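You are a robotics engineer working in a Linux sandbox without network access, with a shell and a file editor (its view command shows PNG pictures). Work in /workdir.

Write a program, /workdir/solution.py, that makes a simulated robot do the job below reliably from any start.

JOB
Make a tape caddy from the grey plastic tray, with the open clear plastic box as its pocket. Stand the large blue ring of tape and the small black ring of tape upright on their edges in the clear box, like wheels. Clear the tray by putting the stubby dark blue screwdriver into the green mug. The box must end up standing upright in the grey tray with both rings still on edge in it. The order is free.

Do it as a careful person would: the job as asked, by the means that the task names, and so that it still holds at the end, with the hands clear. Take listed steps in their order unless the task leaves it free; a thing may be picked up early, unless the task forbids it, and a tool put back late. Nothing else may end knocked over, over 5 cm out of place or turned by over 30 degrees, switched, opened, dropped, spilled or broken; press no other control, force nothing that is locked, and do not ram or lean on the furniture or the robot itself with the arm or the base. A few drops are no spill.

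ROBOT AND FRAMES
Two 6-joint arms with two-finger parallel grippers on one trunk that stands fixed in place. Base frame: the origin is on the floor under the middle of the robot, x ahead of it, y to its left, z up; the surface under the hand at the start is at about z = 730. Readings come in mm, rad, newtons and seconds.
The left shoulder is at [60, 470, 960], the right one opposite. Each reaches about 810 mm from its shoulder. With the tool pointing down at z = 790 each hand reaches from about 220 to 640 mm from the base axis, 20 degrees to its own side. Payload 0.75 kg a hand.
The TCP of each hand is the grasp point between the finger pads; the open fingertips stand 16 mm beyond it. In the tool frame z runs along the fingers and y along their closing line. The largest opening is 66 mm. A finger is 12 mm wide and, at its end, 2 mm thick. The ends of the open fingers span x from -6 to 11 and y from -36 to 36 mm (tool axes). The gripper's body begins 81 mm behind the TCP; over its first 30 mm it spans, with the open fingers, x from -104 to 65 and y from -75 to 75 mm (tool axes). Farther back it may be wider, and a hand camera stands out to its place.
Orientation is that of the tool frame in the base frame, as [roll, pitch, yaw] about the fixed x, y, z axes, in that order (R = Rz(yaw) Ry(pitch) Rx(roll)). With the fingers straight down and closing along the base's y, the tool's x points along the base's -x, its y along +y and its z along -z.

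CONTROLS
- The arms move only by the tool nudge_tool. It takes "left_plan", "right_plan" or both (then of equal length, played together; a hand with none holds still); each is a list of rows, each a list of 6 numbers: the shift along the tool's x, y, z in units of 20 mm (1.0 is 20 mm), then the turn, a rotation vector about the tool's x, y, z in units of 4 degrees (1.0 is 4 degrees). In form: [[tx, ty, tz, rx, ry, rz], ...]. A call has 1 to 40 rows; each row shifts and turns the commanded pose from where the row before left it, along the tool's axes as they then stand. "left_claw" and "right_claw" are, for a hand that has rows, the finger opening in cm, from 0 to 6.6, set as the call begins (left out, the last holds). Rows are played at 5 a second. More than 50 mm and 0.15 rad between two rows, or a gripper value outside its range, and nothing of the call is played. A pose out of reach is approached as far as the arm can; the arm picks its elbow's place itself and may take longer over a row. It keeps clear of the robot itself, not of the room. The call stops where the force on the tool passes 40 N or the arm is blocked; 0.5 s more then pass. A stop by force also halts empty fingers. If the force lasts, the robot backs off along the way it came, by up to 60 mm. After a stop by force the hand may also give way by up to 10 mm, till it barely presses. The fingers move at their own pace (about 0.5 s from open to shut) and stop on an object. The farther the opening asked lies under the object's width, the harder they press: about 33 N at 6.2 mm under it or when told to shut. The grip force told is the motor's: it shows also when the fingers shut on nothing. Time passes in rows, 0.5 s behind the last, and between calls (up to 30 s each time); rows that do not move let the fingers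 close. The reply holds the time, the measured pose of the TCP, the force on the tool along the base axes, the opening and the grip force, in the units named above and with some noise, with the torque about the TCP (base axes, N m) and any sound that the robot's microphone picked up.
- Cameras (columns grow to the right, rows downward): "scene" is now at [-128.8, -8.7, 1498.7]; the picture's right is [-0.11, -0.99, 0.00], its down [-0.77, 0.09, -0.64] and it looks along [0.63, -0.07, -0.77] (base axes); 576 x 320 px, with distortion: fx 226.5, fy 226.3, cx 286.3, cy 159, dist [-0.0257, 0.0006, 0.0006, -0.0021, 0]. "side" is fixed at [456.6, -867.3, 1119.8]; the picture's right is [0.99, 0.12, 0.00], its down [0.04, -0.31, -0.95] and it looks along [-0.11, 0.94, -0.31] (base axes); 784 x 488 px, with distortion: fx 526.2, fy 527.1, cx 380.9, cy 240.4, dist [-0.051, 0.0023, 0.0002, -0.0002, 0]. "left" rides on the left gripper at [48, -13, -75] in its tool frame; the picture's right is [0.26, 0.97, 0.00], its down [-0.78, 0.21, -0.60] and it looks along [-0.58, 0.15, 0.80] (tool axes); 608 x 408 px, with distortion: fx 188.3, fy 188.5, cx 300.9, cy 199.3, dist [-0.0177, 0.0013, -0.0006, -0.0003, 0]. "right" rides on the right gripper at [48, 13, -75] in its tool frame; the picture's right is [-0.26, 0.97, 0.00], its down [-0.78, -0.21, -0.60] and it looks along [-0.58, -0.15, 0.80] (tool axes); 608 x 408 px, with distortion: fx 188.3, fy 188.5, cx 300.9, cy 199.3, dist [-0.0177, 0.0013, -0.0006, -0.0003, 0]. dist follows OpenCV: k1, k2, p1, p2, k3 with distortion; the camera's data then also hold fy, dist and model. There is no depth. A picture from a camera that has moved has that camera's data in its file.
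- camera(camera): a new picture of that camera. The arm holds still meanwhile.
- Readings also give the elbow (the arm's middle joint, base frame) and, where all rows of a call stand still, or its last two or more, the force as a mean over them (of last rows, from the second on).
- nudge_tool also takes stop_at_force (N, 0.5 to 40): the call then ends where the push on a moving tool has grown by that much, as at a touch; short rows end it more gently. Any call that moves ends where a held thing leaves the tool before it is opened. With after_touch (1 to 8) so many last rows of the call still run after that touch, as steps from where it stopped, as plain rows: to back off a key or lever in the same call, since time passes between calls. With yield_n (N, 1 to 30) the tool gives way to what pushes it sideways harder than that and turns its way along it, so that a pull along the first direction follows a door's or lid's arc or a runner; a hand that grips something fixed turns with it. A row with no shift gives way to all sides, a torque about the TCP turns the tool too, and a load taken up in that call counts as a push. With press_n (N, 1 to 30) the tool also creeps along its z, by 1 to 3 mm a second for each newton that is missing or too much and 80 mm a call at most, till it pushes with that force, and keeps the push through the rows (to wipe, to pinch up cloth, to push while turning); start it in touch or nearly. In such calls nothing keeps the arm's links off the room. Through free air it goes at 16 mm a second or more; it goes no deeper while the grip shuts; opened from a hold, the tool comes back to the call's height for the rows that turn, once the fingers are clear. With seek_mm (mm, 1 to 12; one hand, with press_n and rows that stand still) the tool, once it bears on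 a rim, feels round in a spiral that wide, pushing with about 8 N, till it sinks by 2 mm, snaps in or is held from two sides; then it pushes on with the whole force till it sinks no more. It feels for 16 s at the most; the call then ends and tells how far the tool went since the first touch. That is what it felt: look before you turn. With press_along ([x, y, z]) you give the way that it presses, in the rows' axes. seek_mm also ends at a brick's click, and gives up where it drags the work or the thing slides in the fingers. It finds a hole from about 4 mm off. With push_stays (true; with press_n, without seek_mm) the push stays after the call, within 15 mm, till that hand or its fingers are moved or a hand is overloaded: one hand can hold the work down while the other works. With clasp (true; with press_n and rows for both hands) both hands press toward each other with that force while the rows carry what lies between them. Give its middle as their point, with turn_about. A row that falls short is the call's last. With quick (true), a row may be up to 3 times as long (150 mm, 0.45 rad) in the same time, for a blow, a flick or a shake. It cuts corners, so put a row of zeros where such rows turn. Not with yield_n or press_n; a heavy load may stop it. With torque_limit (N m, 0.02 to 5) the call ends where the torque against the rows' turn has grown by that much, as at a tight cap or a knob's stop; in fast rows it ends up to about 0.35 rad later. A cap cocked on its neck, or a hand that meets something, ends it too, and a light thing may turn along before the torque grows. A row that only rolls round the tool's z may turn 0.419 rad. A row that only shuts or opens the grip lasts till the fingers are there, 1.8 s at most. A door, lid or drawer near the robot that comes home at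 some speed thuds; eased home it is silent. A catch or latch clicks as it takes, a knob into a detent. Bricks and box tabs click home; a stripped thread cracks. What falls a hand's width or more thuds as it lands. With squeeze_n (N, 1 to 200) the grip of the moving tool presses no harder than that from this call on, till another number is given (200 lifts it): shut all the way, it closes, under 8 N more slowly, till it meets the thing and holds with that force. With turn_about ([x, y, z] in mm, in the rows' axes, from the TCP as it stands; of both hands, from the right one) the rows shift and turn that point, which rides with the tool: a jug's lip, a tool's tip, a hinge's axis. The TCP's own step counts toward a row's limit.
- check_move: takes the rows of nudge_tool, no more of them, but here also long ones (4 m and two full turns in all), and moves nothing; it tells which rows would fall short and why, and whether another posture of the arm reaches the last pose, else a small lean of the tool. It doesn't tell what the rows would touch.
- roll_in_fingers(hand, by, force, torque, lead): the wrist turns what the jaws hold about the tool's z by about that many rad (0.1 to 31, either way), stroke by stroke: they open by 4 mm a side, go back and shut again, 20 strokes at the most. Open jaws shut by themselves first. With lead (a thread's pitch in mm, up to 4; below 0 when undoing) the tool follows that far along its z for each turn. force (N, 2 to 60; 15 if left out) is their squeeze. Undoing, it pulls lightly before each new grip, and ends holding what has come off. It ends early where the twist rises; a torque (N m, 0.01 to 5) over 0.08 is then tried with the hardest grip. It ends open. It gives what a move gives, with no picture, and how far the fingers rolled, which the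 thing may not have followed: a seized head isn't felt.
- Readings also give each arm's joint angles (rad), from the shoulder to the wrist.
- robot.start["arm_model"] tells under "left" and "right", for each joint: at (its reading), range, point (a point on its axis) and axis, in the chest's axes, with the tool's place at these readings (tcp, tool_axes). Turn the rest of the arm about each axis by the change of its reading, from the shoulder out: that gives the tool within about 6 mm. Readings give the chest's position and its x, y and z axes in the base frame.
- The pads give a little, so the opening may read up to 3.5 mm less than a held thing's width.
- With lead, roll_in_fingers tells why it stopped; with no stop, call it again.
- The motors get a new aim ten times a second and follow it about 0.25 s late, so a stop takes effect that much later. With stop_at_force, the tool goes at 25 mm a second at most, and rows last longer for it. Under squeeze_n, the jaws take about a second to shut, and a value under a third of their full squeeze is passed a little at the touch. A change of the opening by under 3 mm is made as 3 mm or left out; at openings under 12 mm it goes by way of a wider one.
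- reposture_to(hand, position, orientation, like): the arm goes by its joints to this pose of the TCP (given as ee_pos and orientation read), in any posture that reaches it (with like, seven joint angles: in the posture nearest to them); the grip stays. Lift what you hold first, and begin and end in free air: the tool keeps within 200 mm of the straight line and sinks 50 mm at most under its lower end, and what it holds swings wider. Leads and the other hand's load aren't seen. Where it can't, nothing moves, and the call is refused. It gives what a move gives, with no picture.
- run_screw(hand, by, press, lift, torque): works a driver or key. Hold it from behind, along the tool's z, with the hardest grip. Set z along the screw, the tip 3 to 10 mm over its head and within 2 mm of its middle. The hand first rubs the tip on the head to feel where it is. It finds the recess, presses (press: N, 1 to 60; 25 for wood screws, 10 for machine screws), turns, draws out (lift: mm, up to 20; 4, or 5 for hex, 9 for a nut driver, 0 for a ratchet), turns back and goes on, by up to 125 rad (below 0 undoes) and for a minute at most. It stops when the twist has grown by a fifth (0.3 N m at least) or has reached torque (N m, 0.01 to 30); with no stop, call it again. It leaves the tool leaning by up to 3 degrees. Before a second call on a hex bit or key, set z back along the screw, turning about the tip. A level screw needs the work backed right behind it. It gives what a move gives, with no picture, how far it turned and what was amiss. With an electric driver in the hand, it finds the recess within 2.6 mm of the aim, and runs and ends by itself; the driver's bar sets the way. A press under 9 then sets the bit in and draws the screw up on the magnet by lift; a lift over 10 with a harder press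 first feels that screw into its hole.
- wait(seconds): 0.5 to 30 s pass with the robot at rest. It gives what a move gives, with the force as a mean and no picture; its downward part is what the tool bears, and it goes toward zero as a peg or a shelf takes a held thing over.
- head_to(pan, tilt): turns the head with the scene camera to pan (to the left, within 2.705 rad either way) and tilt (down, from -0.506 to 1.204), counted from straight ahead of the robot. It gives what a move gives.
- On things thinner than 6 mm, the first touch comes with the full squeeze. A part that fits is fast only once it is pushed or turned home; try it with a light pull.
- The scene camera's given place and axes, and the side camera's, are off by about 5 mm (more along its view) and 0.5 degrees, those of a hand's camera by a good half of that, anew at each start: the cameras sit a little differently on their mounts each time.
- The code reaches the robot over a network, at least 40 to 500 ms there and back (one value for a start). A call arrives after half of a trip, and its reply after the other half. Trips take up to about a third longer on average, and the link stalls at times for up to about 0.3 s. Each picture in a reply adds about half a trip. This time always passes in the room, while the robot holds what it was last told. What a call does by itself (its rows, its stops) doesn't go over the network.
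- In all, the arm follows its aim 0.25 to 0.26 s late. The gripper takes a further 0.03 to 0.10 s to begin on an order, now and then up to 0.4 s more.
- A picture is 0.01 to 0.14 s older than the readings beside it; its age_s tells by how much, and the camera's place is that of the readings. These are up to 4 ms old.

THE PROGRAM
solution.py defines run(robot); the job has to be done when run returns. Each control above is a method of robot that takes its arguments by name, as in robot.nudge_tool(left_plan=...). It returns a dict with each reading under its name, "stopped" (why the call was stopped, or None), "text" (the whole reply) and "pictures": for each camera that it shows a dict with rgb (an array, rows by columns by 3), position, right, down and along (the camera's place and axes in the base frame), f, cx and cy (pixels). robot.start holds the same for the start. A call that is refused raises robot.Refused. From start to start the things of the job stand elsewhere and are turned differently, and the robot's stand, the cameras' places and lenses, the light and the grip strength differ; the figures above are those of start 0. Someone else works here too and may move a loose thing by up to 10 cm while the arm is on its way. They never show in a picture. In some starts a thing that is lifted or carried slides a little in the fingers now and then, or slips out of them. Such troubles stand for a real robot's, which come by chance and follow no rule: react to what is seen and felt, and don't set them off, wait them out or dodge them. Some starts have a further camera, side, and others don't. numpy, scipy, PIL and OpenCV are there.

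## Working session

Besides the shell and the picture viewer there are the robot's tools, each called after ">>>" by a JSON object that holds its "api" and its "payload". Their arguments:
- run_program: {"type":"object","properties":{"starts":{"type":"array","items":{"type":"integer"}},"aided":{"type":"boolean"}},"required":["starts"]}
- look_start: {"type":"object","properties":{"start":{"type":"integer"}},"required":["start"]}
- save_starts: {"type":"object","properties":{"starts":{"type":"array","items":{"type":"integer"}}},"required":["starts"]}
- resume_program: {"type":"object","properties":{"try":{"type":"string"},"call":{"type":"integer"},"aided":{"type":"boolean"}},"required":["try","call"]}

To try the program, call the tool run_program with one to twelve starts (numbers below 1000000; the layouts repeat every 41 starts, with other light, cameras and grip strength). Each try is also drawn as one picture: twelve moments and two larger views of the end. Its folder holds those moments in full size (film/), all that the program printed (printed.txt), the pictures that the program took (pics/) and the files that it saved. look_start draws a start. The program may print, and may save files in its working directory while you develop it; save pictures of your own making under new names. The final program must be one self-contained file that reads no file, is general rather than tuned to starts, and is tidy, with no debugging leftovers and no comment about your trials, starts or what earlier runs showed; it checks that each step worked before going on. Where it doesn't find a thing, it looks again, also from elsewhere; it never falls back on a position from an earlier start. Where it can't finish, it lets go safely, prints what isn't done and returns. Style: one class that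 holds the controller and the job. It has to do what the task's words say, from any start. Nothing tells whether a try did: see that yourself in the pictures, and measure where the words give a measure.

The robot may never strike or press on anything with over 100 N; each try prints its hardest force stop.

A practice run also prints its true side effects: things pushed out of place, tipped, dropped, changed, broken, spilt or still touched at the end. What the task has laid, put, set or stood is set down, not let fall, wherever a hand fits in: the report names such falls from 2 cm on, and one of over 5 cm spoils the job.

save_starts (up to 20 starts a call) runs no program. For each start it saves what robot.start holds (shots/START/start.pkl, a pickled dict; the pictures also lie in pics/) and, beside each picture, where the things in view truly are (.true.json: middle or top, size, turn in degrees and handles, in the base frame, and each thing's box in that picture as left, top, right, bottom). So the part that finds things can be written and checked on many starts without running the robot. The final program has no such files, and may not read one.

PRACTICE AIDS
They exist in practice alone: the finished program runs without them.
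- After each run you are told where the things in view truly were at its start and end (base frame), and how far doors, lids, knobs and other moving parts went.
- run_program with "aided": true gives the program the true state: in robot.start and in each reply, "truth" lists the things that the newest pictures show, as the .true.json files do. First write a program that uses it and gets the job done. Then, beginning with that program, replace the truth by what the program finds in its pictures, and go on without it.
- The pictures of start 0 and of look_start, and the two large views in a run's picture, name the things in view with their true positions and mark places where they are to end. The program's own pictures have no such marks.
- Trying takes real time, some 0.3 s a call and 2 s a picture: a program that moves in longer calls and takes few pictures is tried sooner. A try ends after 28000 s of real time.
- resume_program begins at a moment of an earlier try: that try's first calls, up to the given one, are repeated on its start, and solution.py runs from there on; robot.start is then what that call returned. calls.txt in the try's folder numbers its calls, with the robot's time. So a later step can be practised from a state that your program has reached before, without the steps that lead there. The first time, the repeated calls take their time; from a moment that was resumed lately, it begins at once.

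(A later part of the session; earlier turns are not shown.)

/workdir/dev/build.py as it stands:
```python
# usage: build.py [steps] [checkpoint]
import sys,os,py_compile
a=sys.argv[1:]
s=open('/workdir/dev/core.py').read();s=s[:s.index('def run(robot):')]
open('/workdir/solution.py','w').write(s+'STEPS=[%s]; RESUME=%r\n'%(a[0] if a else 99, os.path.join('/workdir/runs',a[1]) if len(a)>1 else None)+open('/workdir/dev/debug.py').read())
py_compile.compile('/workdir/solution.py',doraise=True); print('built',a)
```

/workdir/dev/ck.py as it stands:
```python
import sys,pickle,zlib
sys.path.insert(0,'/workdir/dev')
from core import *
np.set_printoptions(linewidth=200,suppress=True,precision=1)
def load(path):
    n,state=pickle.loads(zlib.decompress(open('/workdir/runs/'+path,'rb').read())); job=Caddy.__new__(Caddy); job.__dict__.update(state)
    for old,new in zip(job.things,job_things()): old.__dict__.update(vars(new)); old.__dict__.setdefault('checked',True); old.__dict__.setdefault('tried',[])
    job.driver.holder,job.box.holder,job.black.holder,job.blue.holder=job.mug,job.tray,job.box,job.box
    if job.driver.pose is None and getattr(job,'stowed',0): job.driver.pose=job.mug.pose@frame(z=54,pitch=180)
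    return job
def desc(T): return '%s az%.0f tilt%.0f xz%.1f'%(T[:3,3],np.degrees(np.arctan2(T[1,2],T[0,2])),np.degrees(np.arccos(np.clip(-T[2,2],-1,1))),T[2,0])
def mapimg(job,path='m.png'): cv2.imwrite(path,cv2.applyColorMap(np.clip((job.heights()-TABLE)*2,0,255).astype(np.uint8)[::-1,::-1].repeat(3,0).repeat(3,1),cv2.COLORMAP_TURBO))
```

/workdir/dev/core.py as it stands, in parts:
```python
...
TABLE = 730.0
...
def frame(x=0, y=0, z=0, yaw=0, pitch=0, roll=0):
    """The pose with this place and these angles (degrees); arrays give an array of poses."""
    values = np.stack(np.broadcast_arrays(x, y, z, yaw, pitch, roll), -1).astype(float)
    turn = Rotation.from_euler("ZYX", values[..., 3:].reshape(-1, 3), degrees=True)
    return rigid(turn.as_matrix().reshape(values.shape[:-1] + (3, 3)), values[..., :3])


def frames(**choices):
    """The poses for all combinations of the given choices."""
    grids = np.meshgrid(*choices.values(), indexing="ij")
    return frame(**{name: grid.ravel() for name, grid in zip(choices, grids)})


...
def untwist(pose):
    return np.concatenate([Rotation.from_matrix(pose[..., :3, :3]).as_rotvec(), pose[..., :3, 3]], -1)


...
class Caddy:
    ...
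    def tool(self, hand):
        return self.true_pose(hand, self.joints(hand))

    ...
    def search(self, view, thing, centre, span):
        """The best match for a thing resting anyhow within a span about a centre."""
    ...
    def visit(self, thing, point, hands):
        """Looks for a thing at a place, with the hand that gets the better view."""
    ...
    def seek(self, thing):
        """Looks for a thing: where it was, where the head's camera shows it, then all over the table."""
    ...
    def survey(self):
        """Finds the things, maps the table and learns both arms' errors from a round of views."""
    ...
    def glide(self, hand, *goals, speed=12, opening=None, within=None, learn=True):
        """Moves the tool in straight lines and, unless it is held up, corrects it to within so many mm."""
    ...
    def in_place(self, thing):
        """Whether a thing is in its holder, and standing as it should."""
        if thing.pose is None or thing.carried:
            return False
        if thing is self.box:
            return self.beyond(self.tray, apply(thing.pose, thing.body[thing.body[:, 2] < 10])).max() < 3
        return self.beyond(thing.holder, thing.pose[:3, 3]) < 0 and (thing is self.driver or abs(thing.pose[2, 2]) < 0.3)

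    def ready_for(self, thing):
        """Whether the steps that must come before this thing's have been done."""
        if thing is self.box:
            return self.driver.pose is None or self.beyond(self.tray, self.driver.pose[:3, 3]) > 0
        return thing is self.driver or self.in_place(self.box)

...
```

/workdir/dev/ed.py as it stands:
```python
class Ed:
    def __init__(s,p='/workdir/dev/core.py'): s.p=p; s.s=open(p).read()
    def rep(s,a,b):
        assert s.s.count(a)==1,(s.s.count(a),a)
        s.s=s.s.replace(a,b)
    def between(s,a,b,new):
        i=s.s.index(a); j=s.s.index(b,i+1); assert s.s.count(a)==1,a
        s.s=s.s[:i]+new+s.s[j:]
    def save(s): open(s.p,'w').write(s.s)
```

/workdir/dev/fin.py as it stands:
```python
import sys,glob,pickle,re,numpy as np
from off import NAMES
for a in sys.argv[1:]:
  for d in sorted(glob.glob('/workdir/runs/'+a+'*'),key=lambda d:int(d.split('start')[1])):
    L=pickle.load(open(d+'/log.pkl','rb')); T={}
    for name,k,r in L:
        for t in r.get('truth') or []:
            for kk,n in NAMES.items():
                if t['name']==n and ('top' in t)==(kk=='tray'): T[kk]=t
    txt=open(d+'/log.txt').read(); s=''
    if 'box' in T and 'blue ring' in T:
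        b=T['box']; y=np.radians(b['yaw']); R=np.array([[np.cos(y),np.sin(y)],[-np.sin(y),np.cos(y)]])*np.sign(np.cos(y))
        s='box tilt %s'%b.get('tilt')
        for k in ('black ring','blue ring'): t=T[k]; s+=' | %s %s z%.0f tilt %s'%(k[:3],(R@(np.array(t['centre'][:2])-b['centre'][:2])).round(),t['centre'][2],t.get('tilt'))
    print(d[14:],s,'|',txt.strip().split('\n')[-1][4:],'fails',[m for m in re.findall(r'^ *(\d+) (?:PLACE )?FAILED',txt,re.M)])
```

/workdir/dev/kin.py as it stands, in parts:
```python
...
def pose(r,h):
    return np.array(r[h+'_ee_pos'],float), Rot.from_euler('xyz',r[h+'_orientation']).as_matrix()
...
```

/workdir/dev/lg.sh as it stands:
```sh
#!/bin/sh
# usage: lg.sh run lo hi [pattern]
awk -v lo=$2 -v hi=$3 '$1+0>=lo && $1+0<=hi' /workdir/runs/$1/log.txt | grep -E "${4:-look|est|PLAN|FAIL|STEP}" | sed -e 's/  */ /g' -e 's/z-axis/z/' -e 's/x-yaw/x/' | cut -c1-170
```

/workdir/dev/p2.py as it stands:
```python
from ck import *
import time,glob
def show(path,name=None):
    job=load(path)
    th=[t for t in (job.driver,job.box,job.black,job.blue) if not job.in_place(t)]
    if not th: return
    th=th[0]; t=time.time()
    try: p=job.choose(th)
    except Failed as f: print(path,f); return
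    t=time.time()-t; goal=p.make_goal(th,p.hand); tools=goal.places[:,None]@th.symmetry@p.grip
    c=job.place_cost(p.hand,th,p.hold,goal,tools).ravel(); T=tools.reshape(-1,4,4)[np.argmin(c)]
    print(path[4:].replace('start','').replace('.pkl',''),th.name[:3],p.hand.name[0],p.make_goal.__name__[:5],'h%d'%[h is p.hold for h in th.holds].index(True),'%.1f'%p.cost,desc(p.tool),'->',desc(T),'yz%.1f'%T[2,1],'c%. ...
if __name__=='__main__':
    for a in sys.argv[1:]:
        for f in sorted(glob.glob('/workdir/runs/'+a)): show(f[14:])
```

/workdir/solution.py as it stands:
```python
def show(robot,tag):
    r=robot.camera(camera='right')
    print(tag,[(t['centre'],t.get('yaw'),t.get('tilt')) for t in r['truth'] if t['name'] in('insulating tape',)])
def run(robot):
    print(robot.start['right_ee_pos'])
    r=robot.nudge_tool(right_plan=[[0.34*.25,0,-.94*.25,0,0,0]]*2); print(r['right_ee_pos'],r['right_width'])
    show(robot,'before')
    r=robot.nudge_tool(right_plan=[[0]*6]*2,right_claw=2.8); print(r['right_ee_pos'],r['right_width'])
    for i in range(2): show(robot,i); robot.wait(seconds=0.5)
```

```bash
cd /workdir/dev; cp core.py bak/core_012.py; python3 - <<'EOF'
from ed import Ed
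e=Ed()
e.rep('''        for attempt in range(4):
            ends = [self.tool(hand), *(goals[-1:] if attempt else goals)]''','''        gap = np.inf
        for attempt in range(4):
            ends = [self.tool(hand), *(goals[-1:] if attempt else goals)]''')
e.rep('''            if within is None or norm(miss[3:]) > 7 or norm(miss * [40, 40, 40, 0.7, 1, 0.7]) < within:
                break
        return norm(miss[3:])''','''            held_up, gap = norm(miss[3:]) > np.clip(0.7 * gap, 5, 15), norm(miss[3:])
            if within is None or held_up or norm(miss * [40, 40, 40, 0.7, 1, 0.7]) < within:
                break
        return gap''')
e.rep('''                match = max(match, self.search(view, thing, centre, (45, 45)), key=lambda match: match.score)
            if match.seen > 0.35 and match.quality > thing.sure - 0.08:''','''                other = self.search(view, thing, centre, (45, 45))
                match = other if other.quality > thing.sure and other.score > match.score + 0.04 else match
            if match.seen > 0.35 and match.quality > thing.sure - 0.11:''')
e.rep("frames(x=[-70], y=[-100, 100], z=[170, 210])","frames(x=[-15], y=[-100, 100], z=[170, 210])")
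e.rep("cost=np.repeat([1, 2], 3), backs=False","cost=np.repeat([2.5, 1], 3), backs=False")
e.rep('''            looks_away = np.clip(-4 * tools[able][:, 2, 0], 0, 1.6)
''','''            looks_away = np.clip(-4 * tools[able][:, 2, 0], 0, 1.6) * (goal.holder is not self.mug)
''')
e.between('''        if thing is self.driver:
            leans =''','''        other, sides = self.black''','''        if thing is self.driver:
            leans = frames(yaw=np.arange(0, 360, 15), pitch=[170, 162, 154])[:, None]
            places = frame(*holder.pose[:2, 3], TABLE + 31) @ leans @ frames(x=[0, -7], z=[-28, -40])
            return Record(holder=holder, places=places.reshape(-1, 4, 4), cost=np.tile([0, 1.5], 2 * len(leans)),
                          lift=110, stops=(80, 45, 10, -2))
        if thing is self.box:
            shifts = frames(x=[-13, -6, 0, 6, 13], y=[-14, 0, 14], z=[4], yaw=[-12, -5, 0, 5, 12])
            places = holder.pose @ shifts
            cost = np.sum((untwist(shifts) * [0, 0, 4, 0.04, 0.04, 0]) ** 2, 1)
            cost += (places[:, 0, 3] - places[:, 0, 3].min()) / 50
            return Record(holder=holder, places=places, cost=cost, lift=50, stops=(40, 20, 8, -2))
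''')
e.rep("lift=80, stops=(66, 48, 28, 6))","lift=80, stops=(66, 48, 28, 8, 1.5))")
e.rep("lift=30, stops=(7,))","lift=30, stops=(7, -1))")
e.rep('''        for height in goal.stops:
''','''        for height in goal.stops[:-1]:
''')
e.rep("self.glide(hand, frame(z=-2) @ tool, speed=4, learn=False)","self.glide(hand, frame(z=goal.stops[-1]) @ tool, speed=4, learn=False)")
# seek / verify return whether the thing was seen
e.rep('''self.hands) for _ in range(3)):
                return
''','''self.hands) for _ in range(3)):
                return True
''')
e.between('''        for spot in sorted(spots, key=lambda spot: spot[1]''','''    def survey(self):''','''        spots = sorted(spots, key=lambda spot: spot[1] if thing.pose is None else norm(spot - thing.pose[:3, 3]))
        return any(self.visit(thing, spot, self.hands) for spot in spots)

    def verify(self, *things):
        """Seeks those of the things that have not been seen since they may last have moved."""
        return all(thing.checked or self.seek(thing) for thing in things)

''')
e.rep('''            self.verify(*holders)
        raise''','''            if not self.verify(*holders):
                break
        raise''')
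e.rep('''        self.verify(thing.holder, thing)
        if self.in_place(thing) or not self.ready_for(thing):
''','''        if not self.verify(thing.holder, thing) or self.in_place(thing) or not self.ready_for(thing):
''')
e.save()
EOF
export OMP_NUM_THREADS=1; python3 p2.py '012_start3/ck074*' '012_start3/ck10*' '012_start9/ck07*' '012_start6/ck04*' '012_start5/ck04*' '012_start2/ck05*' '012_start4/ck05*' '012_start9/ck04*'; ls ../runs/012_start3/ck* ../runs/012_start5/ck*
```

```text
3/ck074 scr l final h1 2.7 [312.8  68.1 752. ] az74 tilt25 xz0.4 -> [442.5 324.  820.5] az120 tilt39 xz-0.6 yz0.0 c0.6 2s
3/ck104 box r final h0 1.0 [ 391.5 -241.1  780.8] az-158 tilt28 xz0.4 -> [ 601.1 -185.7  784.7] az20 tilt27 xz0.4 yz-0.2 c0.5 1s
9/ck075 box r final h0 2.5 [ 416.6 -230.2  779.9] az-93 tilt35 xz0.6 -> [ 616.  -131.2  783.4] az-10 tilt35 xz0.6 yz0.2 c1.6 1s
6/ck047 scr l final h1 6.4 [415.  -64.3 754.3] az-31 tilt35 xz-0.6 -> [603.7 231.5 816.8] az15 tilt37 xz0.6 yz0.0 c2.9 1s
5/ck045 scr l final h1 4.2 [404.2 -90.7 754.4] az-57 tilt30 xz-0.5 -> [583.5 265.8 817.3] az45 tilt34 xz0.6 yz0.0 c0.5 1s
2/ck051 scr l final h1 3.8 [351.3  15.4 754.5] az14 tilt25 xz-0.4 -> [560.1 196.7 816.7] az15 tilt39 xz0.6 yz0.0 c0.6 1s
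4/ck056 scr l final h1 2.9 [402.2  64.  752. ] az43 tilt25 xz0.4 -> [476.7 279.5 820.5] az90 tilt39 xz-0.6 yz0.0 c0.5 1s
9/ck045 scr l final h1 2.7 [384.2  91.7 752. ] az59 tilt25 xz0.4 -> [606.  305.3 820.5] az45 tilt39 xz-0.6 yz0.0 c0.6 1s
../runs/012_start3/ck027.pkl
../runs/012_start3/ck036.pkl
../runs/012_start3/ck051.pkl
../runs/012_start3/ck074.pkl
../runs/012_start3/ck104.pkl
../runs/012_start3/ck128.pkl
../runs/012_start3/ck146.pkl
../runs/012_start3/ck177.pkl
../runs/012_start3/ck209.pkl
../runs/012_start5/ck026.pkl
../runs/012_start5/ck045.pkl
../runs/012_start5/ck077.pkl
../runs/012_start5/ck103.pkl
../runs/012_start5/ck122.pkl
../runs/012_start5/ck145.pkl
../runs/012_start5/ck175.pkl
```

```bash
cd /workdir/dev; python3 build.py
```

```text
built []
```

>>> {"api": "run_program", "payload": {"starts": [7,8,10,11,12,13,14,15], "aided": true}}

```text
start 7: the program ran to its end; ended at 464 s after 195 calls; force stops 0; side effects: none; picture: runs/015_start7/film.png
truly, at the start (base frame, mm): masking tape middle [338.0, 87.0, 742.0], turned -145.0 degrees; spares box top [356.0, -195.0, 734.0], turned -12.0 degrees; insulating tape middle [579.0, -401.0, 739.0], turned 44.0 degrees; stubby screwdriver middle [610.0, -150.0, 750.0], turned 180.0 degrees; mug middle [499.0, 303.0, 777.0], turned 158.0 degrees; spares box middle [356.0, -195.0, 760.0], turned -12.0 degrees; ball tray top [610.0, -150.0, 734.0], turned -90.0 degrees; sponge middle [545.0, 130.0, 746.0]; ball tube cap middle [660.0, 70.0, 868.0], turned 180.0 degrees; lid middle [350.0, -450.0, 748.0], turned 180.0 degrees
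truly, at the end (base frame, mm): masking tape middle [609.0, -158.0, 792.0], turned 0.0 degrees; spares box top [607.0, -147.0, 738.0], turned 179.0 degrees; insulating tape middle [616.0, -132.0, 769.0], turned 180.0 degrees; stubby screwdriver middle [516.0, 302.0, 783.0], turned 83.0 degrees; mug middle [499.0, 303.0, 777.0], turned 157.0 degrees; spares box middle [607.0, -147.0, 764.0], turned 179.0 degrees; ball tray top [610.0, -152.0, 734.0], turned -90.0 degrees; lid middle [350.0, -450.0, 748.0], turned 180.0 degrees
truly, parts that move: space bar slides from 0 (shut) to 1 (open) mm: -0 at the start, -0 to -0 on the way, -0 at the end; laptop lid turns from 0 (shut) to 135 (open) degrees: 122.3 at the start, 122.3 to 122.3 on the way, 122.3 at the end

start 8: the program ran to its end; ended at 446 s after 178 calls; force stops 0; side effects: none; picture: runs/015_start8/film.png
truly, at the start (base frame, mm): masking tape middle [335.0, -43.0, 742.0], turned -95.0 degrees; spares box top [364.0, -228.0, 734.0], turned 170.0 degrees; insulating tape middle [499.0, -351.0, 739.0], turned 123.0 degrees; stubby screwdriver middle [660.0, -200.0, 750.0], turned -180.0 degrees; mug middle [533.0, 225.0, 777.0], turned -56.0 degrees; spares box middle [364.0, -228.0, 760.0], turned 170.0 degrees; ball tray top [660.0, -200.0, 734.0], turned -90.0 degrees; lid middle [400.0, -500.0, 748.0], turned -180.0 degrees; sponge middle [595.0, 80.0, 746.0]; usb stick middle [636.0, -375.0, 734.0], turned -110.0 degrees; ball tube cap middle [710.0, 20.0, 868.0], turned -180.0 degrees; ball tray middle [660.0, -200.0, 746.0], turned -90.0 degrees; ball tube middle [710.0, 20.0, 797.0], turned -180.0 degrees
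truly, at the end (base frame, mm): masking tape middle [671.0, -214.0, 792.0], turned -3.0 degrees; spares box top [660.0, -202.0, 738.0], turned -3.0 degrees; insulating tape middle [628.0, -187.0, 769.0], turned 179.0 degrees; stubby screwdriver middle [527.0, 246.0, 784.0], turned 65.0 degrees; mug middle [533.0, 225.0, 777.0], turned -56.0 degrees; spares box middle [660.0, -202.0, 764.0], turned -3.0 degrees; ball tray top [660.0, -201.0, 734.0], turned -90.0 degrees; lid middle [400.0, -500.0, 748.0], turned -180.0 degrees
truly, parts that move: top pedestal drawer slides from 0 (shut) to 455 (open) mm: 0 at the start, 0 to 0 on the way, 0 at the end; space bar slides from 0 (shut) to 1 (open) mm: -0 at the start, -0 to -0 on the way, -0 at the end

start 10: the program ran to its end; ended at 464 s after 185 calls; force stops 0; side effects: none; picture: runs/015_start10/film.png
truly, at the start (base frame, mm): masking tape middle [416.0, 27.0, 742.0], turned 2.0 degrees; spares box top [367.0, -190.0, 734.0], turned 10.0 degrees; insulating tape middle [453.0, -355.0, 739.0], turned 159.0 degrees; stubby screwdriver middle [660.0, -200.0, 750.0], turned 180.0 degrees; mug middle [523.0, 306.0, 777.0], turned -155.0 degrees; spares box middle [367.0, -190.0, 760.0], turned 10.0 degrees; ball tray top [660.0, -200.0, 734.0], turned -90.0 degrees; sponge middle [595.0, 80.0, 746.0]; ball tube cap middle [710.0, 20.0, 868.0], turned 180.0 degrees; ball tube middle [710.0, 20.0, 797.0], turned 180.0 degrees; lid middle [400.0, -500.0, 748.0], turned 180.0 degrees
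truly, at the end (base frame, mm): masking tape middle [666.0, -207.0, 792.0], turned 178.0 degrees; spares box top [654.0, -195.0, 738.0], turned 176.0 degrees; insulating tape middle [621.0, -180.0, 769.0], turned 178.0 degrees; stubby screwdriver middle [543.0, 323.0, 784.0], turned 79.0 degrees; mug middle [523.0, 306.0, 777.0], turned -155.0 degrees; spares box middle [654.0, -195.0, 764.0], turned 176.0 degrees; ball tray top [659.0, -201.0, 734.0], turned -90.0 degrees; lid middle [400.0, -500.0, 748.0], turned 180.0 degrees
truly, parts that move: top pedestal drawer slides from 0 (shut) to 455 (open) mm: 0 at the start, 0 to 0 on the way, 0 at the end; middle pedestal drawer slides from 0 (shut) to 455 (open) mm: 0 at the start, 0 to 0 on the way, 0 at the end
the box has moved

start 11: the program ran to its end; ended at 484 s after 200 calls; force stops 0; side effects: none; picture: runs/015_start11/film.png
truly, at the start (base frame, mm): masking tape middle [412.0, -15.0, 742.0], turned 71.0 degrees; spares box top [345.0, -277.0, 734.0], turned 159.0 degrees; insulating tape middle [450.0, -408.0, 739.0], turned -9.0 degrees; stubby screwdriver middle [660.0, -250.0, 750.0], turned 180.0 degrees; mug middle [640.0, 204.0, 777.0], turned -147.0 degrees; spares box middle [345.0, -277.0, 760.0], turned 159.0 degrees; ball tray top [660.0, -250.0, 734.0], turned -90.0 degrees; sponge middle [595.0, 30.0, 746.0]; lid middle [400.0, -550.0, 748.0], turned 180.0 degrees; ball tube cap middle [710.0, -30.0, 868.0], turned 180.0 degrees; ball tube middle [710.0, -30.0, 797.0], turned 180.0 degrees; usb stick middle [636.0, -425.0, 734.0], turned -110.0 degrees
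truly, at the end (base frame, mm): masking tape middle [664.0, -262.0, 794.0], turned 175.0 degrees; spares box top [658.0, -248.0, 738.0], turned -5.0 degrees; insulating tape middle [658.0, -235.0, 769.0], turned -5.0 degrees; stubby screwdriver middle [667.0, 217.0, 784.0], turned 24.0 degrees; mug middle [640.0, 204.0, 777.0], turned -147.0 degrees; spares box middle [658.0, -248.0, 764.0], turned -5.0 degrees; ball tray top [659.0, -253.0, 734.0], turned -90.0 degrees; lid middle [400.0, -550.0, 748.0], turned 180.0 degrees
truly, parts that move: top pedestal drawer slides from 0 (shut) to 455 (open) mm: 0 at the start, 0 to 0 on the way, 0 at the end
the box has moved

start 12: the program ran to its end; ended at 433 s after 178 calls; force stops 0; side effects: none; picture: runs/015_start12/film.png
truly, at the start (base frame, mm): masking tape middle [402.0, -13.0, 742.0], turned -47.0 degrees; spares box top [373.0, -283.0, 734.0], turned -140.0 degrees; insulating tape middle [514.0, -433.0, 739.0], turned -112.0 degrees; stubby screwdriver middle [660.0, -250.0, 750.0], turned 180.0 degrees; mug middle [630.0, 214.0, 777.0], turned -16.0 degrees; spares box middle [373.0, -283.0, 760.0], turned -140.0 degrees; ball tray top [660.0, -250.0, 734.0], turned -90.0 degrees; lid middle [400.0, -550.0, 748.0], turned 180.0 degrees; sponge middle [595.0, 30.0, 746.0]; ball tube cap middle [710.0, -30.0, 868.0], turned 180.0 degrees; usb stick middle [636.0, -425.0, 734.0], turned -110.0 degrees; ball tube middle [710.0, -30.0, 797.0], turned 180.0 degrees; ball tray middle [660.0, -250.0, 746.0], turned -90.0 degrees
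truly, at the end (base frame, mm): masking tape middle [674.0, -252.0, 794.0], turned -176.0 degrees; spares box top [656.0, -244.0, 738.0], turned 1.0 degrees; insulating tape middle [642.0, -221.0, 769.0], turned 5.0 degrees; stubby screwdriver middle [620.0, 221.0, 784.0], turned 27.0 degrees; mug middle [630.0, 214.0, 777.0], turned -16.0 degrees; spares box middle [656.0, -244.0, 764.0], turned 1.0 degrees; ball tray top [660.0, -251.0, 734.0], turned -90.0 degrees; lid middle [400.0, -550.0, 748.0], turned 180.0 degrees
truly, parts that move: top pedestal drawer slides from 0 (shut) to 455 (open) mm: 0 at the start, 0 to 0 on the way, 0 at the end
the box has moved

start 13: the program ran to its end; ended at 517 s after 208 calls; force stops 0; side effects: none; picture: runs/015_start13/film.png
truly, at the start (base frame, mm): masking tape middle [465.0, -38.0, 742.0], turned -87.0 degrees; spares box top [345.0, -190.0, 734.0], turned -180.0 degrees; insulating tape middle [539.0, -281.0, 739.0], turned -107.0 degrees; stubby screwdriver middle [660.0, -150.0, 750.0], turned 180.0 degrees; mug middle [518.0, 309.0, 777.0], turned 170.0 degrees; spares box middle [345.0, -190.0, 760.0], turned -180.0 degrees; ball tray top [660.0, -150.0, 734.0], turned -90.0 degrees; sponge middle [595.0, 130.0, 746.0]
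truly, at the end (base frame, mm): masking tape middle [667.0, -155.0, 794.0], turned 176.0 degrees; spares box top [656.0, -141.0, 738.0], turned -7.0 degrees; insulating tape middle [622.0, -127.0, 769.0], turned -3.0 degrees; stubby screwdriver middle [442.0, 279.0, 783.0], turned -139.0 degrees; mug middle [430.0, 286.0, 777.0], turned 170.0 degrees; spares box middle [656.0, -141.0, 764.0], turned -7.0 degrees; ball tray top [661.0, -150.0, 734.0], turned -90.0 degrees; lid middle [400.0, -450.0, 748.0], turned 180.0 degrees
truly, parts that move: top pedestal drawer slides from 0 (shut) to 455 (open) mm: 0 at the start, 0 to 0 on the way, 0 at the end

start 14: the program ran to its end; ended at 640 s after 246 calls; force stops 0; side effects: none; picture: runs/015_start14/film.png
truly, at the start (base frame, mm): masking tape middle [361.0, 87.0, 742.0], turned 153.0 degrees; spares box top [364.0, -288.0, 734.0], turned -136.0 degrees; insulating tape middle [500.0, -436.0, 739.0], turned 80.0 degrees; stubby screwdriver middle [610.0, -200.0, 750.0], turned 180.0 degrees; mug middle [564.0, 228.0, 777.0], turned -41.0 degrees; spares box middle [364.0, -288.0, 760.0], turned -136.0 degrees; ball tray top [610.0, -200.0, 734.0], turned -90.0 degrees; sponge middle [545.0, 80.0, 746.0]; ball tube cap middle [660.0, 20.0, 868.0], turned 180.0 degrees; ball tube middle [660.0, 20.0, 797.0], turned 180.0 degrees; lid middle [350.0, -500.0, 748.0], turned 180.0 degrees; usb stick middle [586.0, -375.0, 734.0], turned -110.0 degrees; ball tray middle [610.0, -200.0, 746.0], turned -90.0 degrees
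truly, at the end (base frame, mm): masking tape middle [615.0, -212.0, 792.0], turned -3.0 degrees; spares box top [607.0, -200.0, 738.0], turned -3.0 degrees; insulating tape middle [613.0, -186.0, 769.0], turned 177.0 degrees; stubby screwdriver middle [552.0, 244.0, 783.0], turned 48.0 degrees; mug middle [564.0, 228.0, 777.0], turned -40.0 degrees; spares box middle [607.0, -200.0, 764.0], turned -3.0 degrees; ball tray top [609.0, -202.0, 734.0], turned -90.0 degrees; lid middle [350.0, -500.0, 748.0], turned 180.0 degrees
truly, parts that move: space bar slides from 0 (shut) to 1 (open) mm: -0 at the start, -0 to -0 on the way, -0 at the end
the screwdriver has moved
the screwdriver slipped out of the fingers
the black ring slipped out of the fingers
there is no way to set the blue ring down
there is no way to set the blue ring down
there is no way to set the blue ring down

start 15: the program ran to its end; ended at 486 s after 190 calls; force stops 0; side effects: none; picture: runs/015_start15/film.png
truly, at the start (base frame, mm): masking tape middle [389.0, -124.0, 742.0], turned 33.0 degrees; spares box top [381.0, -318.0, 734.0], turned 168.0 degrees; insulating tape middle [541.0, -381.0, 739.0], turned -61.0 degrees; stubby screwdriver middle [660.0, -200.0, 750.0], turned -180.0 degrees; mug middle [615.0, 258.0, 777.0], turned 16.0 degrees; spares box middle [381.0, -318.0, 760.0], turned 168.0 degrees; ball tray top [660.0, -200.0, 734.0], turned -90.0 degrees; lid middle [400.0, -500.0, 748.0], turned -180.0 degrees; sponge middle [595.0, 80.0, 746.0]; usb stick middle [636.0, -375.0, 734.0], turned -110.0 degrees; ball tube cap middle [710.0, 20.0, 868.0], turned -180.0 degrees
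truly, at the end (base frame, mm): masking tape middle [666.0, -212.0, 794.0], turned 175.0 degrees; spares box top [660.0, -198.0, 738.0], turned -6.0 degrees; insulating tape middle [629.0, -180.0, 769.0], turned -3.0 degrees; stubby screwdriver middle [606.0, 257.0, 784.0], turned 32.0 degrees; mug middle [615.0, 258.0, 777.0], turned 16.0 degrees; spares box middle [660.0, -198.0, 764.0], turned -6.0 degrees; ball tray top [659.0, -203.0, 734.0], turned -90.0 degrees; lid middle [400.0, -500.0, 748.0], turned -180.0 degrees
truly, parts that move: top pedestal drawer slides from 0 (shut) to 455 (open) mm: 0 at the start, 0 to 0 on the way, 0 at the end
```

```bash
cd /workdir/dev; python3 fin.py 015; for s in 7 8 10 11 12 13 15; do grep -E "fingers 28" -B2 -A3 ../runs/015_start$s/log.txt | grep -E "glide r .* n1|fingers" | sed -n 2,3p | sed -e 's/  */ /g' | cut -c1-150; done
```

```text
015_start7 box tilt 0 | bla [ 9. 15.] z769 tilt 90 | blu [  2. -11.] z792 tilt 90 | cpu 57 clock 464.4 fails []
015_start8 box tilt 0 | bla [-33.  13.] z769 tilt 90 | blu [ 12. -11.] z792 tilt 90 | cpu 54 clock 446.4 fails []
015_start10 box tilt 0 | bla [-34.  13.] z769 tilt 90 | blu [ 13. -11.] z792 tilt 90 | cpu 63 clock 463.5 fails ['82']
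015_start11 box tilt 0 | bla [-1. 13.] z769 tilt 90 | blu [  7. -13.] z794 tilt 90 | cpu 57 clock 483.4 fails ['92']
015_start12 box tilt 0 | bla [-14.  23.] z769 tilt 90 | blu [18. -8.] z794 tilt 90 | cpu 53 clock 433.1 fails ['73']
015_start13 box tilt 0 | bla [-35.  10.] z769 tilt 90 | blu [ 13. -13.] z794 tilt 90 | cpu 63 clock 516.8 fails []
015_start14 box tilt 0 | bla [ 5. 14.] z769 tilt 90 | blu [  9. -12.] z792 tilt 90 | cpu 91 clock 639.6 fails ['53', '63', '63', '129', '129', '190', '192', '194']
015_start15 box tilt 0 | bla [-33.  15.] z769 tilt 90 | blu [  7. -13.] z794 tilt 90 | cpu 53 clock 486.3 fails []
157 glide r [ 602.3 -127.3 795.8] az3 tilt25 xz0.4 err [0.1 0.3 0. ] [-0.1 -0.1 -0.4] n1 F [-21.1 -15.9 3.6] w 18.2
158 fingers 28 28.3 [ 603. -126.2 796.7]
141 glide r [ 640.8 -194. 796.7] az3 tilt26 xz0.4 err [ 1. -0.1 -0.5] [ 0.1 -0.1 -0.1] n1 F [-21.4 -12.4 3.9] w 18.1
142 fingers 28 28.1 [ 643.4 -193.1 796.5]
148 glide r [ 647.5 -183.1 796.4] az1 tilt25 xz0.4 err [-0.9 -0.4 -0.9] [-0.2 -0.2 0.4] n1 F [-10.1 -6.4 5.3] w 18.4
149 fingers 28 28.2 [ 646.6 -183.5 795.4]
159 glide r [ 652.3 -232.1 795.7] az1 tilt22 xz0.4 err [ 1.3 -1.4 -0.2] [-0.4 -0.1 -0. ] n1 F [-13.9 -5.7 2.8] w 18.1
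160 fingers 28 28.2 [ 653.6 -233.5 795.1]
137 fingers 28 28.3 [ 651.3 -233.7 793.4]
138 glide r [ 651.3 -233.7 853.4] az4 tilt25 xz0.4 err [-0.2 -0.5 0.1] [-0.3 -0. -0.1] n1 F [ 1.8 0.5 -8.4] w 28.3
166 fingers 28 28.2 [ 646.5 -133.2 794.6]
167 glide r [ 646.5 -133.2 854.6] az-1 tilt38 xz0.6 err [1.5 0.9 3.3] [0.3 0.5 0.1] n1 F [ 4.3 3.5 -8.1] w 28.2
153 fingers 28 28.3 [ 647.6 -186.5 798.2]
154 glide r [ 647.6 -186.5 858.2] az-3 tilt36 xz0.6 err [0.2 2.1 3.9] [ 0.4 0.3 -0.2] n1 F [ 1.2 0.6 -8.6] w 28.3
```

```bash
cd /workdir/dev; ./lg.sh 015_start14 100 246 "PLAN|FAIL|STEP|HELD|fingers" | cut -c1-150
```

```text
101 look r [] HELD 0.58/0.5 n43 rot[ 0.1 -3.3 0.3] sh[ 4.1 -0.7 2. ] w3.6 bla 0.88/1.0
104 look r ['tra'] HELD 0.61/0.5 n43 rot[-2.4 7.4 1.8] sh[-6.3 -0.3 -4.2] w3.6 tra 0.90/0.6 mug~ 0.94/0.5
113 fingers 24 23.8 [ 606.6 -238.7 787.8]
116 STEP black ring
116 PLAN black ring right table hold 2 cost 1.54 [ 506.6 -429. 748. ] az-72 tilt34 xz0.6 cpu 50
125 fingers 0 60.4 [ 509.7 -426.6 749.9]
127 look r [] HELD 0.99/0.8 n1 rot[-0.2 0.5 -0.1] sh[ 2.1 -0.2 -1. ] w60.4
129 PLACE FAILED the black ring slipped out of the fingers
129 FAILED the black ring slipped out of the fingers
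130 STEP black ring
132 PLAN black ring right table hold 2 cost 1.47 [ 534.6 -431.1 748. ] az96 tilt34 xz0.6 cpu 59
139 fingers 0 59.7 [ 530.7 -430.4 749.3]
141 look r [] HELD 1.00/0.8 n1 rot[-0.7 0.1 -0.5] sh[ 0.1 0. -2.4] w59.7
144 look r [] HELD 1.00/0.8 n1 rot[0.6 1.2 0.4] sh[-0.4 -0. 1.1] w59.1
147 fingers 66 66.0 [ 519.2 -430.5 766.7]
150 STEP black ring
150 PLAN black ring right final hold 0 cost 1.89 [ 523.3 -439.7 789. ] az90 tilt0 xz-0.0 cpu 65
157 fingers 0 18.2 [ 524.7 -439.4 787.5]
159 look r [] HELD 0.95/0.5 n1 rot[2.3 0.2 0.3] sh[-0. -0.9 1. ] w18.2
162 look r ['box'] HELD 1.00/0.5 n1 rot[-2.1 -0.5 0.2] sh[-1.2 -0.3 9.4] w18.2 tra 0.96/0.6 [box?45 0.76/0.5] box 0.77/0.5
169 fingers 28 28.4 [ 600. -182.4 801.4]
172 STEP blue ring
172 PLAN blue ring right final hold 1 cost 2.35 [321. 73.7 752.4] az108 tilt32 xz-0.5 cpu 67
181 fingers 0 16.2 [323. 74.3 752. ]
183 look r [] HELD 1.00/0.5 n1 rot[ 2.5 -0.7 -0.1] sh[ 1.7 0.6 -1.3] w16.2
186 look r ['box'] HELD 0.98/0.6 n43 rot[ -3.7 -18.1 -0.3] sh[ 8.9 -0.3 13.7] w15.2 [box?45 0.00/0.0] [box?130 0.00/0.0] [box?310 0.00/0.0]
188 look r ['box'] HELD 0.99/0.6 n1 rot[ 0.8 -0.7 -0.1] sh[ 0.1 -0.3 0.4] w15.2 tra 0.98/0.5 bla 1.00/1.0 [box?45 0.64/0.9] box 0.66/0.9
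190 look r ['box'] HELD 0.95/0.6 n1 rot[-0.8 -2.3 0.5] sh[-0.8 0.1 -0. ] w15.2 mug~ 0.70/0.6 [box?130 0.00/0.0] [box?310 0.37/0.6]
190 PLACE FAILED there is no way to set the blue ring down
192 look r [] HELD 0.97/0.6 n1 rot[-0. -0.1 0.4] sh[-0.3 0.1 -0.2] w15.2 mug~ 0.67/0.4
192 PLACE FAILED there is no way to set the blue ring down
194 look r [] HELD 0.98/0.6 n1 rot[-0.2 -0. 0.3] sh[-0.3 0.1 -0.3] w15.2
194 PLACE FAILED there is no way to set the blue ring down
196 look r [] HELD 0.99/0.6 n1 rot[-0.3 -0. 0.2] sh[-0.1 -0. -0.3] w15.2
198 look r [] HELD 1.00/0.6 n1 rot[-0.4 -4.7 -0.7] sh[-0.3 -0.6 3.6] w15.2
204 fingers 40 40.3 [ 459.4 -306.2 770. ]
207 STEP blue ring
207 PLAN blue ring right final hold 1 cost 2.15 [ 461.1 -254.3 752.4] az-60 tilt32 xz-0.5 cpu 84
214 fingers 0 16.5 [ 460.8 -255.9 751.8]
216 look r [] HELD 0.98/0.5 n1 rot[ 1.4 -0.2 0.5] sh[ 1. 0.8 -2.5] w16.5 tra 0.65/0.4 box~ 0.59/0.4
218 look r ['box'] HELD 0.80/0.5 n1 rot[ 0. -2.7 0.4] sh[-0.9 0.1 1. ] w15.8 [box?45 0.00/0.0] [box?130 0.00/0.0] [box?310 0.00/0.0]
221 look r ['box'] HELD 0.95/0.6 n1 rot[ 0.6 -0.3 0.5] sh[-0.4 -0.1 0.2] w15.8 tra 0.82/0.4 [box?45 0.00/0.0] [box?130 0.00/0.0] [box?310 0.37/0.6]
223 look r ['box'] HELD 0.93/0.5 n1 rot[-0.2 0.3 0.6] sh[-0.3 -0.3 -0.1] w15.8 tra 0.96/0.4 bla 1.00/1.0 [box?45 0.74/0.7] box 0.76/0.7
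227 look r ['box'] HELD 0.80/0.6 n1 rot[ 0.5 -0.5 0. ] sh[-0.3 0.5 0.5] w15.8 [box?45 0.00/0.0] [box?130 0.00/0.0] [box?310 0.00/0.0]
238 fingers 40 39.3 [ 651.5 -218.2 824.8]
241 STEP black ring
```

```bash
cd /workdir/dev; for s in 8 10 13 15 7; do n=$(grep -E "fingers 28" ../runs/015_start$s/log.txt | tail -1 | awk '{print $1}'); ./lg.sh 015_start$s $((n-8)) $((n+3)) "est|fingers|glide" | grep -v "734\|73[0-9]\.[0-9]\] z" | tail -9 | grep -E "est|fingers" | cut -c1-150; echo; done
```

```text
142 fingers 28 28.1 [ 643.4 -193.1 796.5]
145 est [ 625.2 -192. 768.9] z -91.6 90.2 x 96.4 | true [628.0, -187.0, 768.0] 179.0 90 [730.0, 806.0]

149 fingers 28 28.2 [ 646.6 -183.5 795.4]
152 est [ 626.3 -180.7 768.9] z 88.0 89.8 x 84.2 | true [621.0, -180.0, 768.0] 178.0 90 [730.0, 806.0]

166 fingers 28 28.2 [ 646.5 -133.2 794.6]
169 est [ 625.8 -129.4 768.9] z 86.8 89.8 x 76.5 | true [622.0, -127.0, 769.0] -3.0 90 [732.0, 806.0]

153 fingers 28 28.3 [ 647.6 -186.5 798.2]
156 est [ 630.1 -184.1 768.9] z -93.4 90.2 x 93.7 | true [629.0, -180.0, 768.0] -3.0 90 [730.0, 806.0]

158 fingers 28 28.3 [ 603. -126.2 796.7]
161 est [ 622. -124.5 769. ] z 90.5 89.9 x 0.6 | true [616.0, -132.0, 769.0] 180.0 90 [732.0, 807.0]
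```

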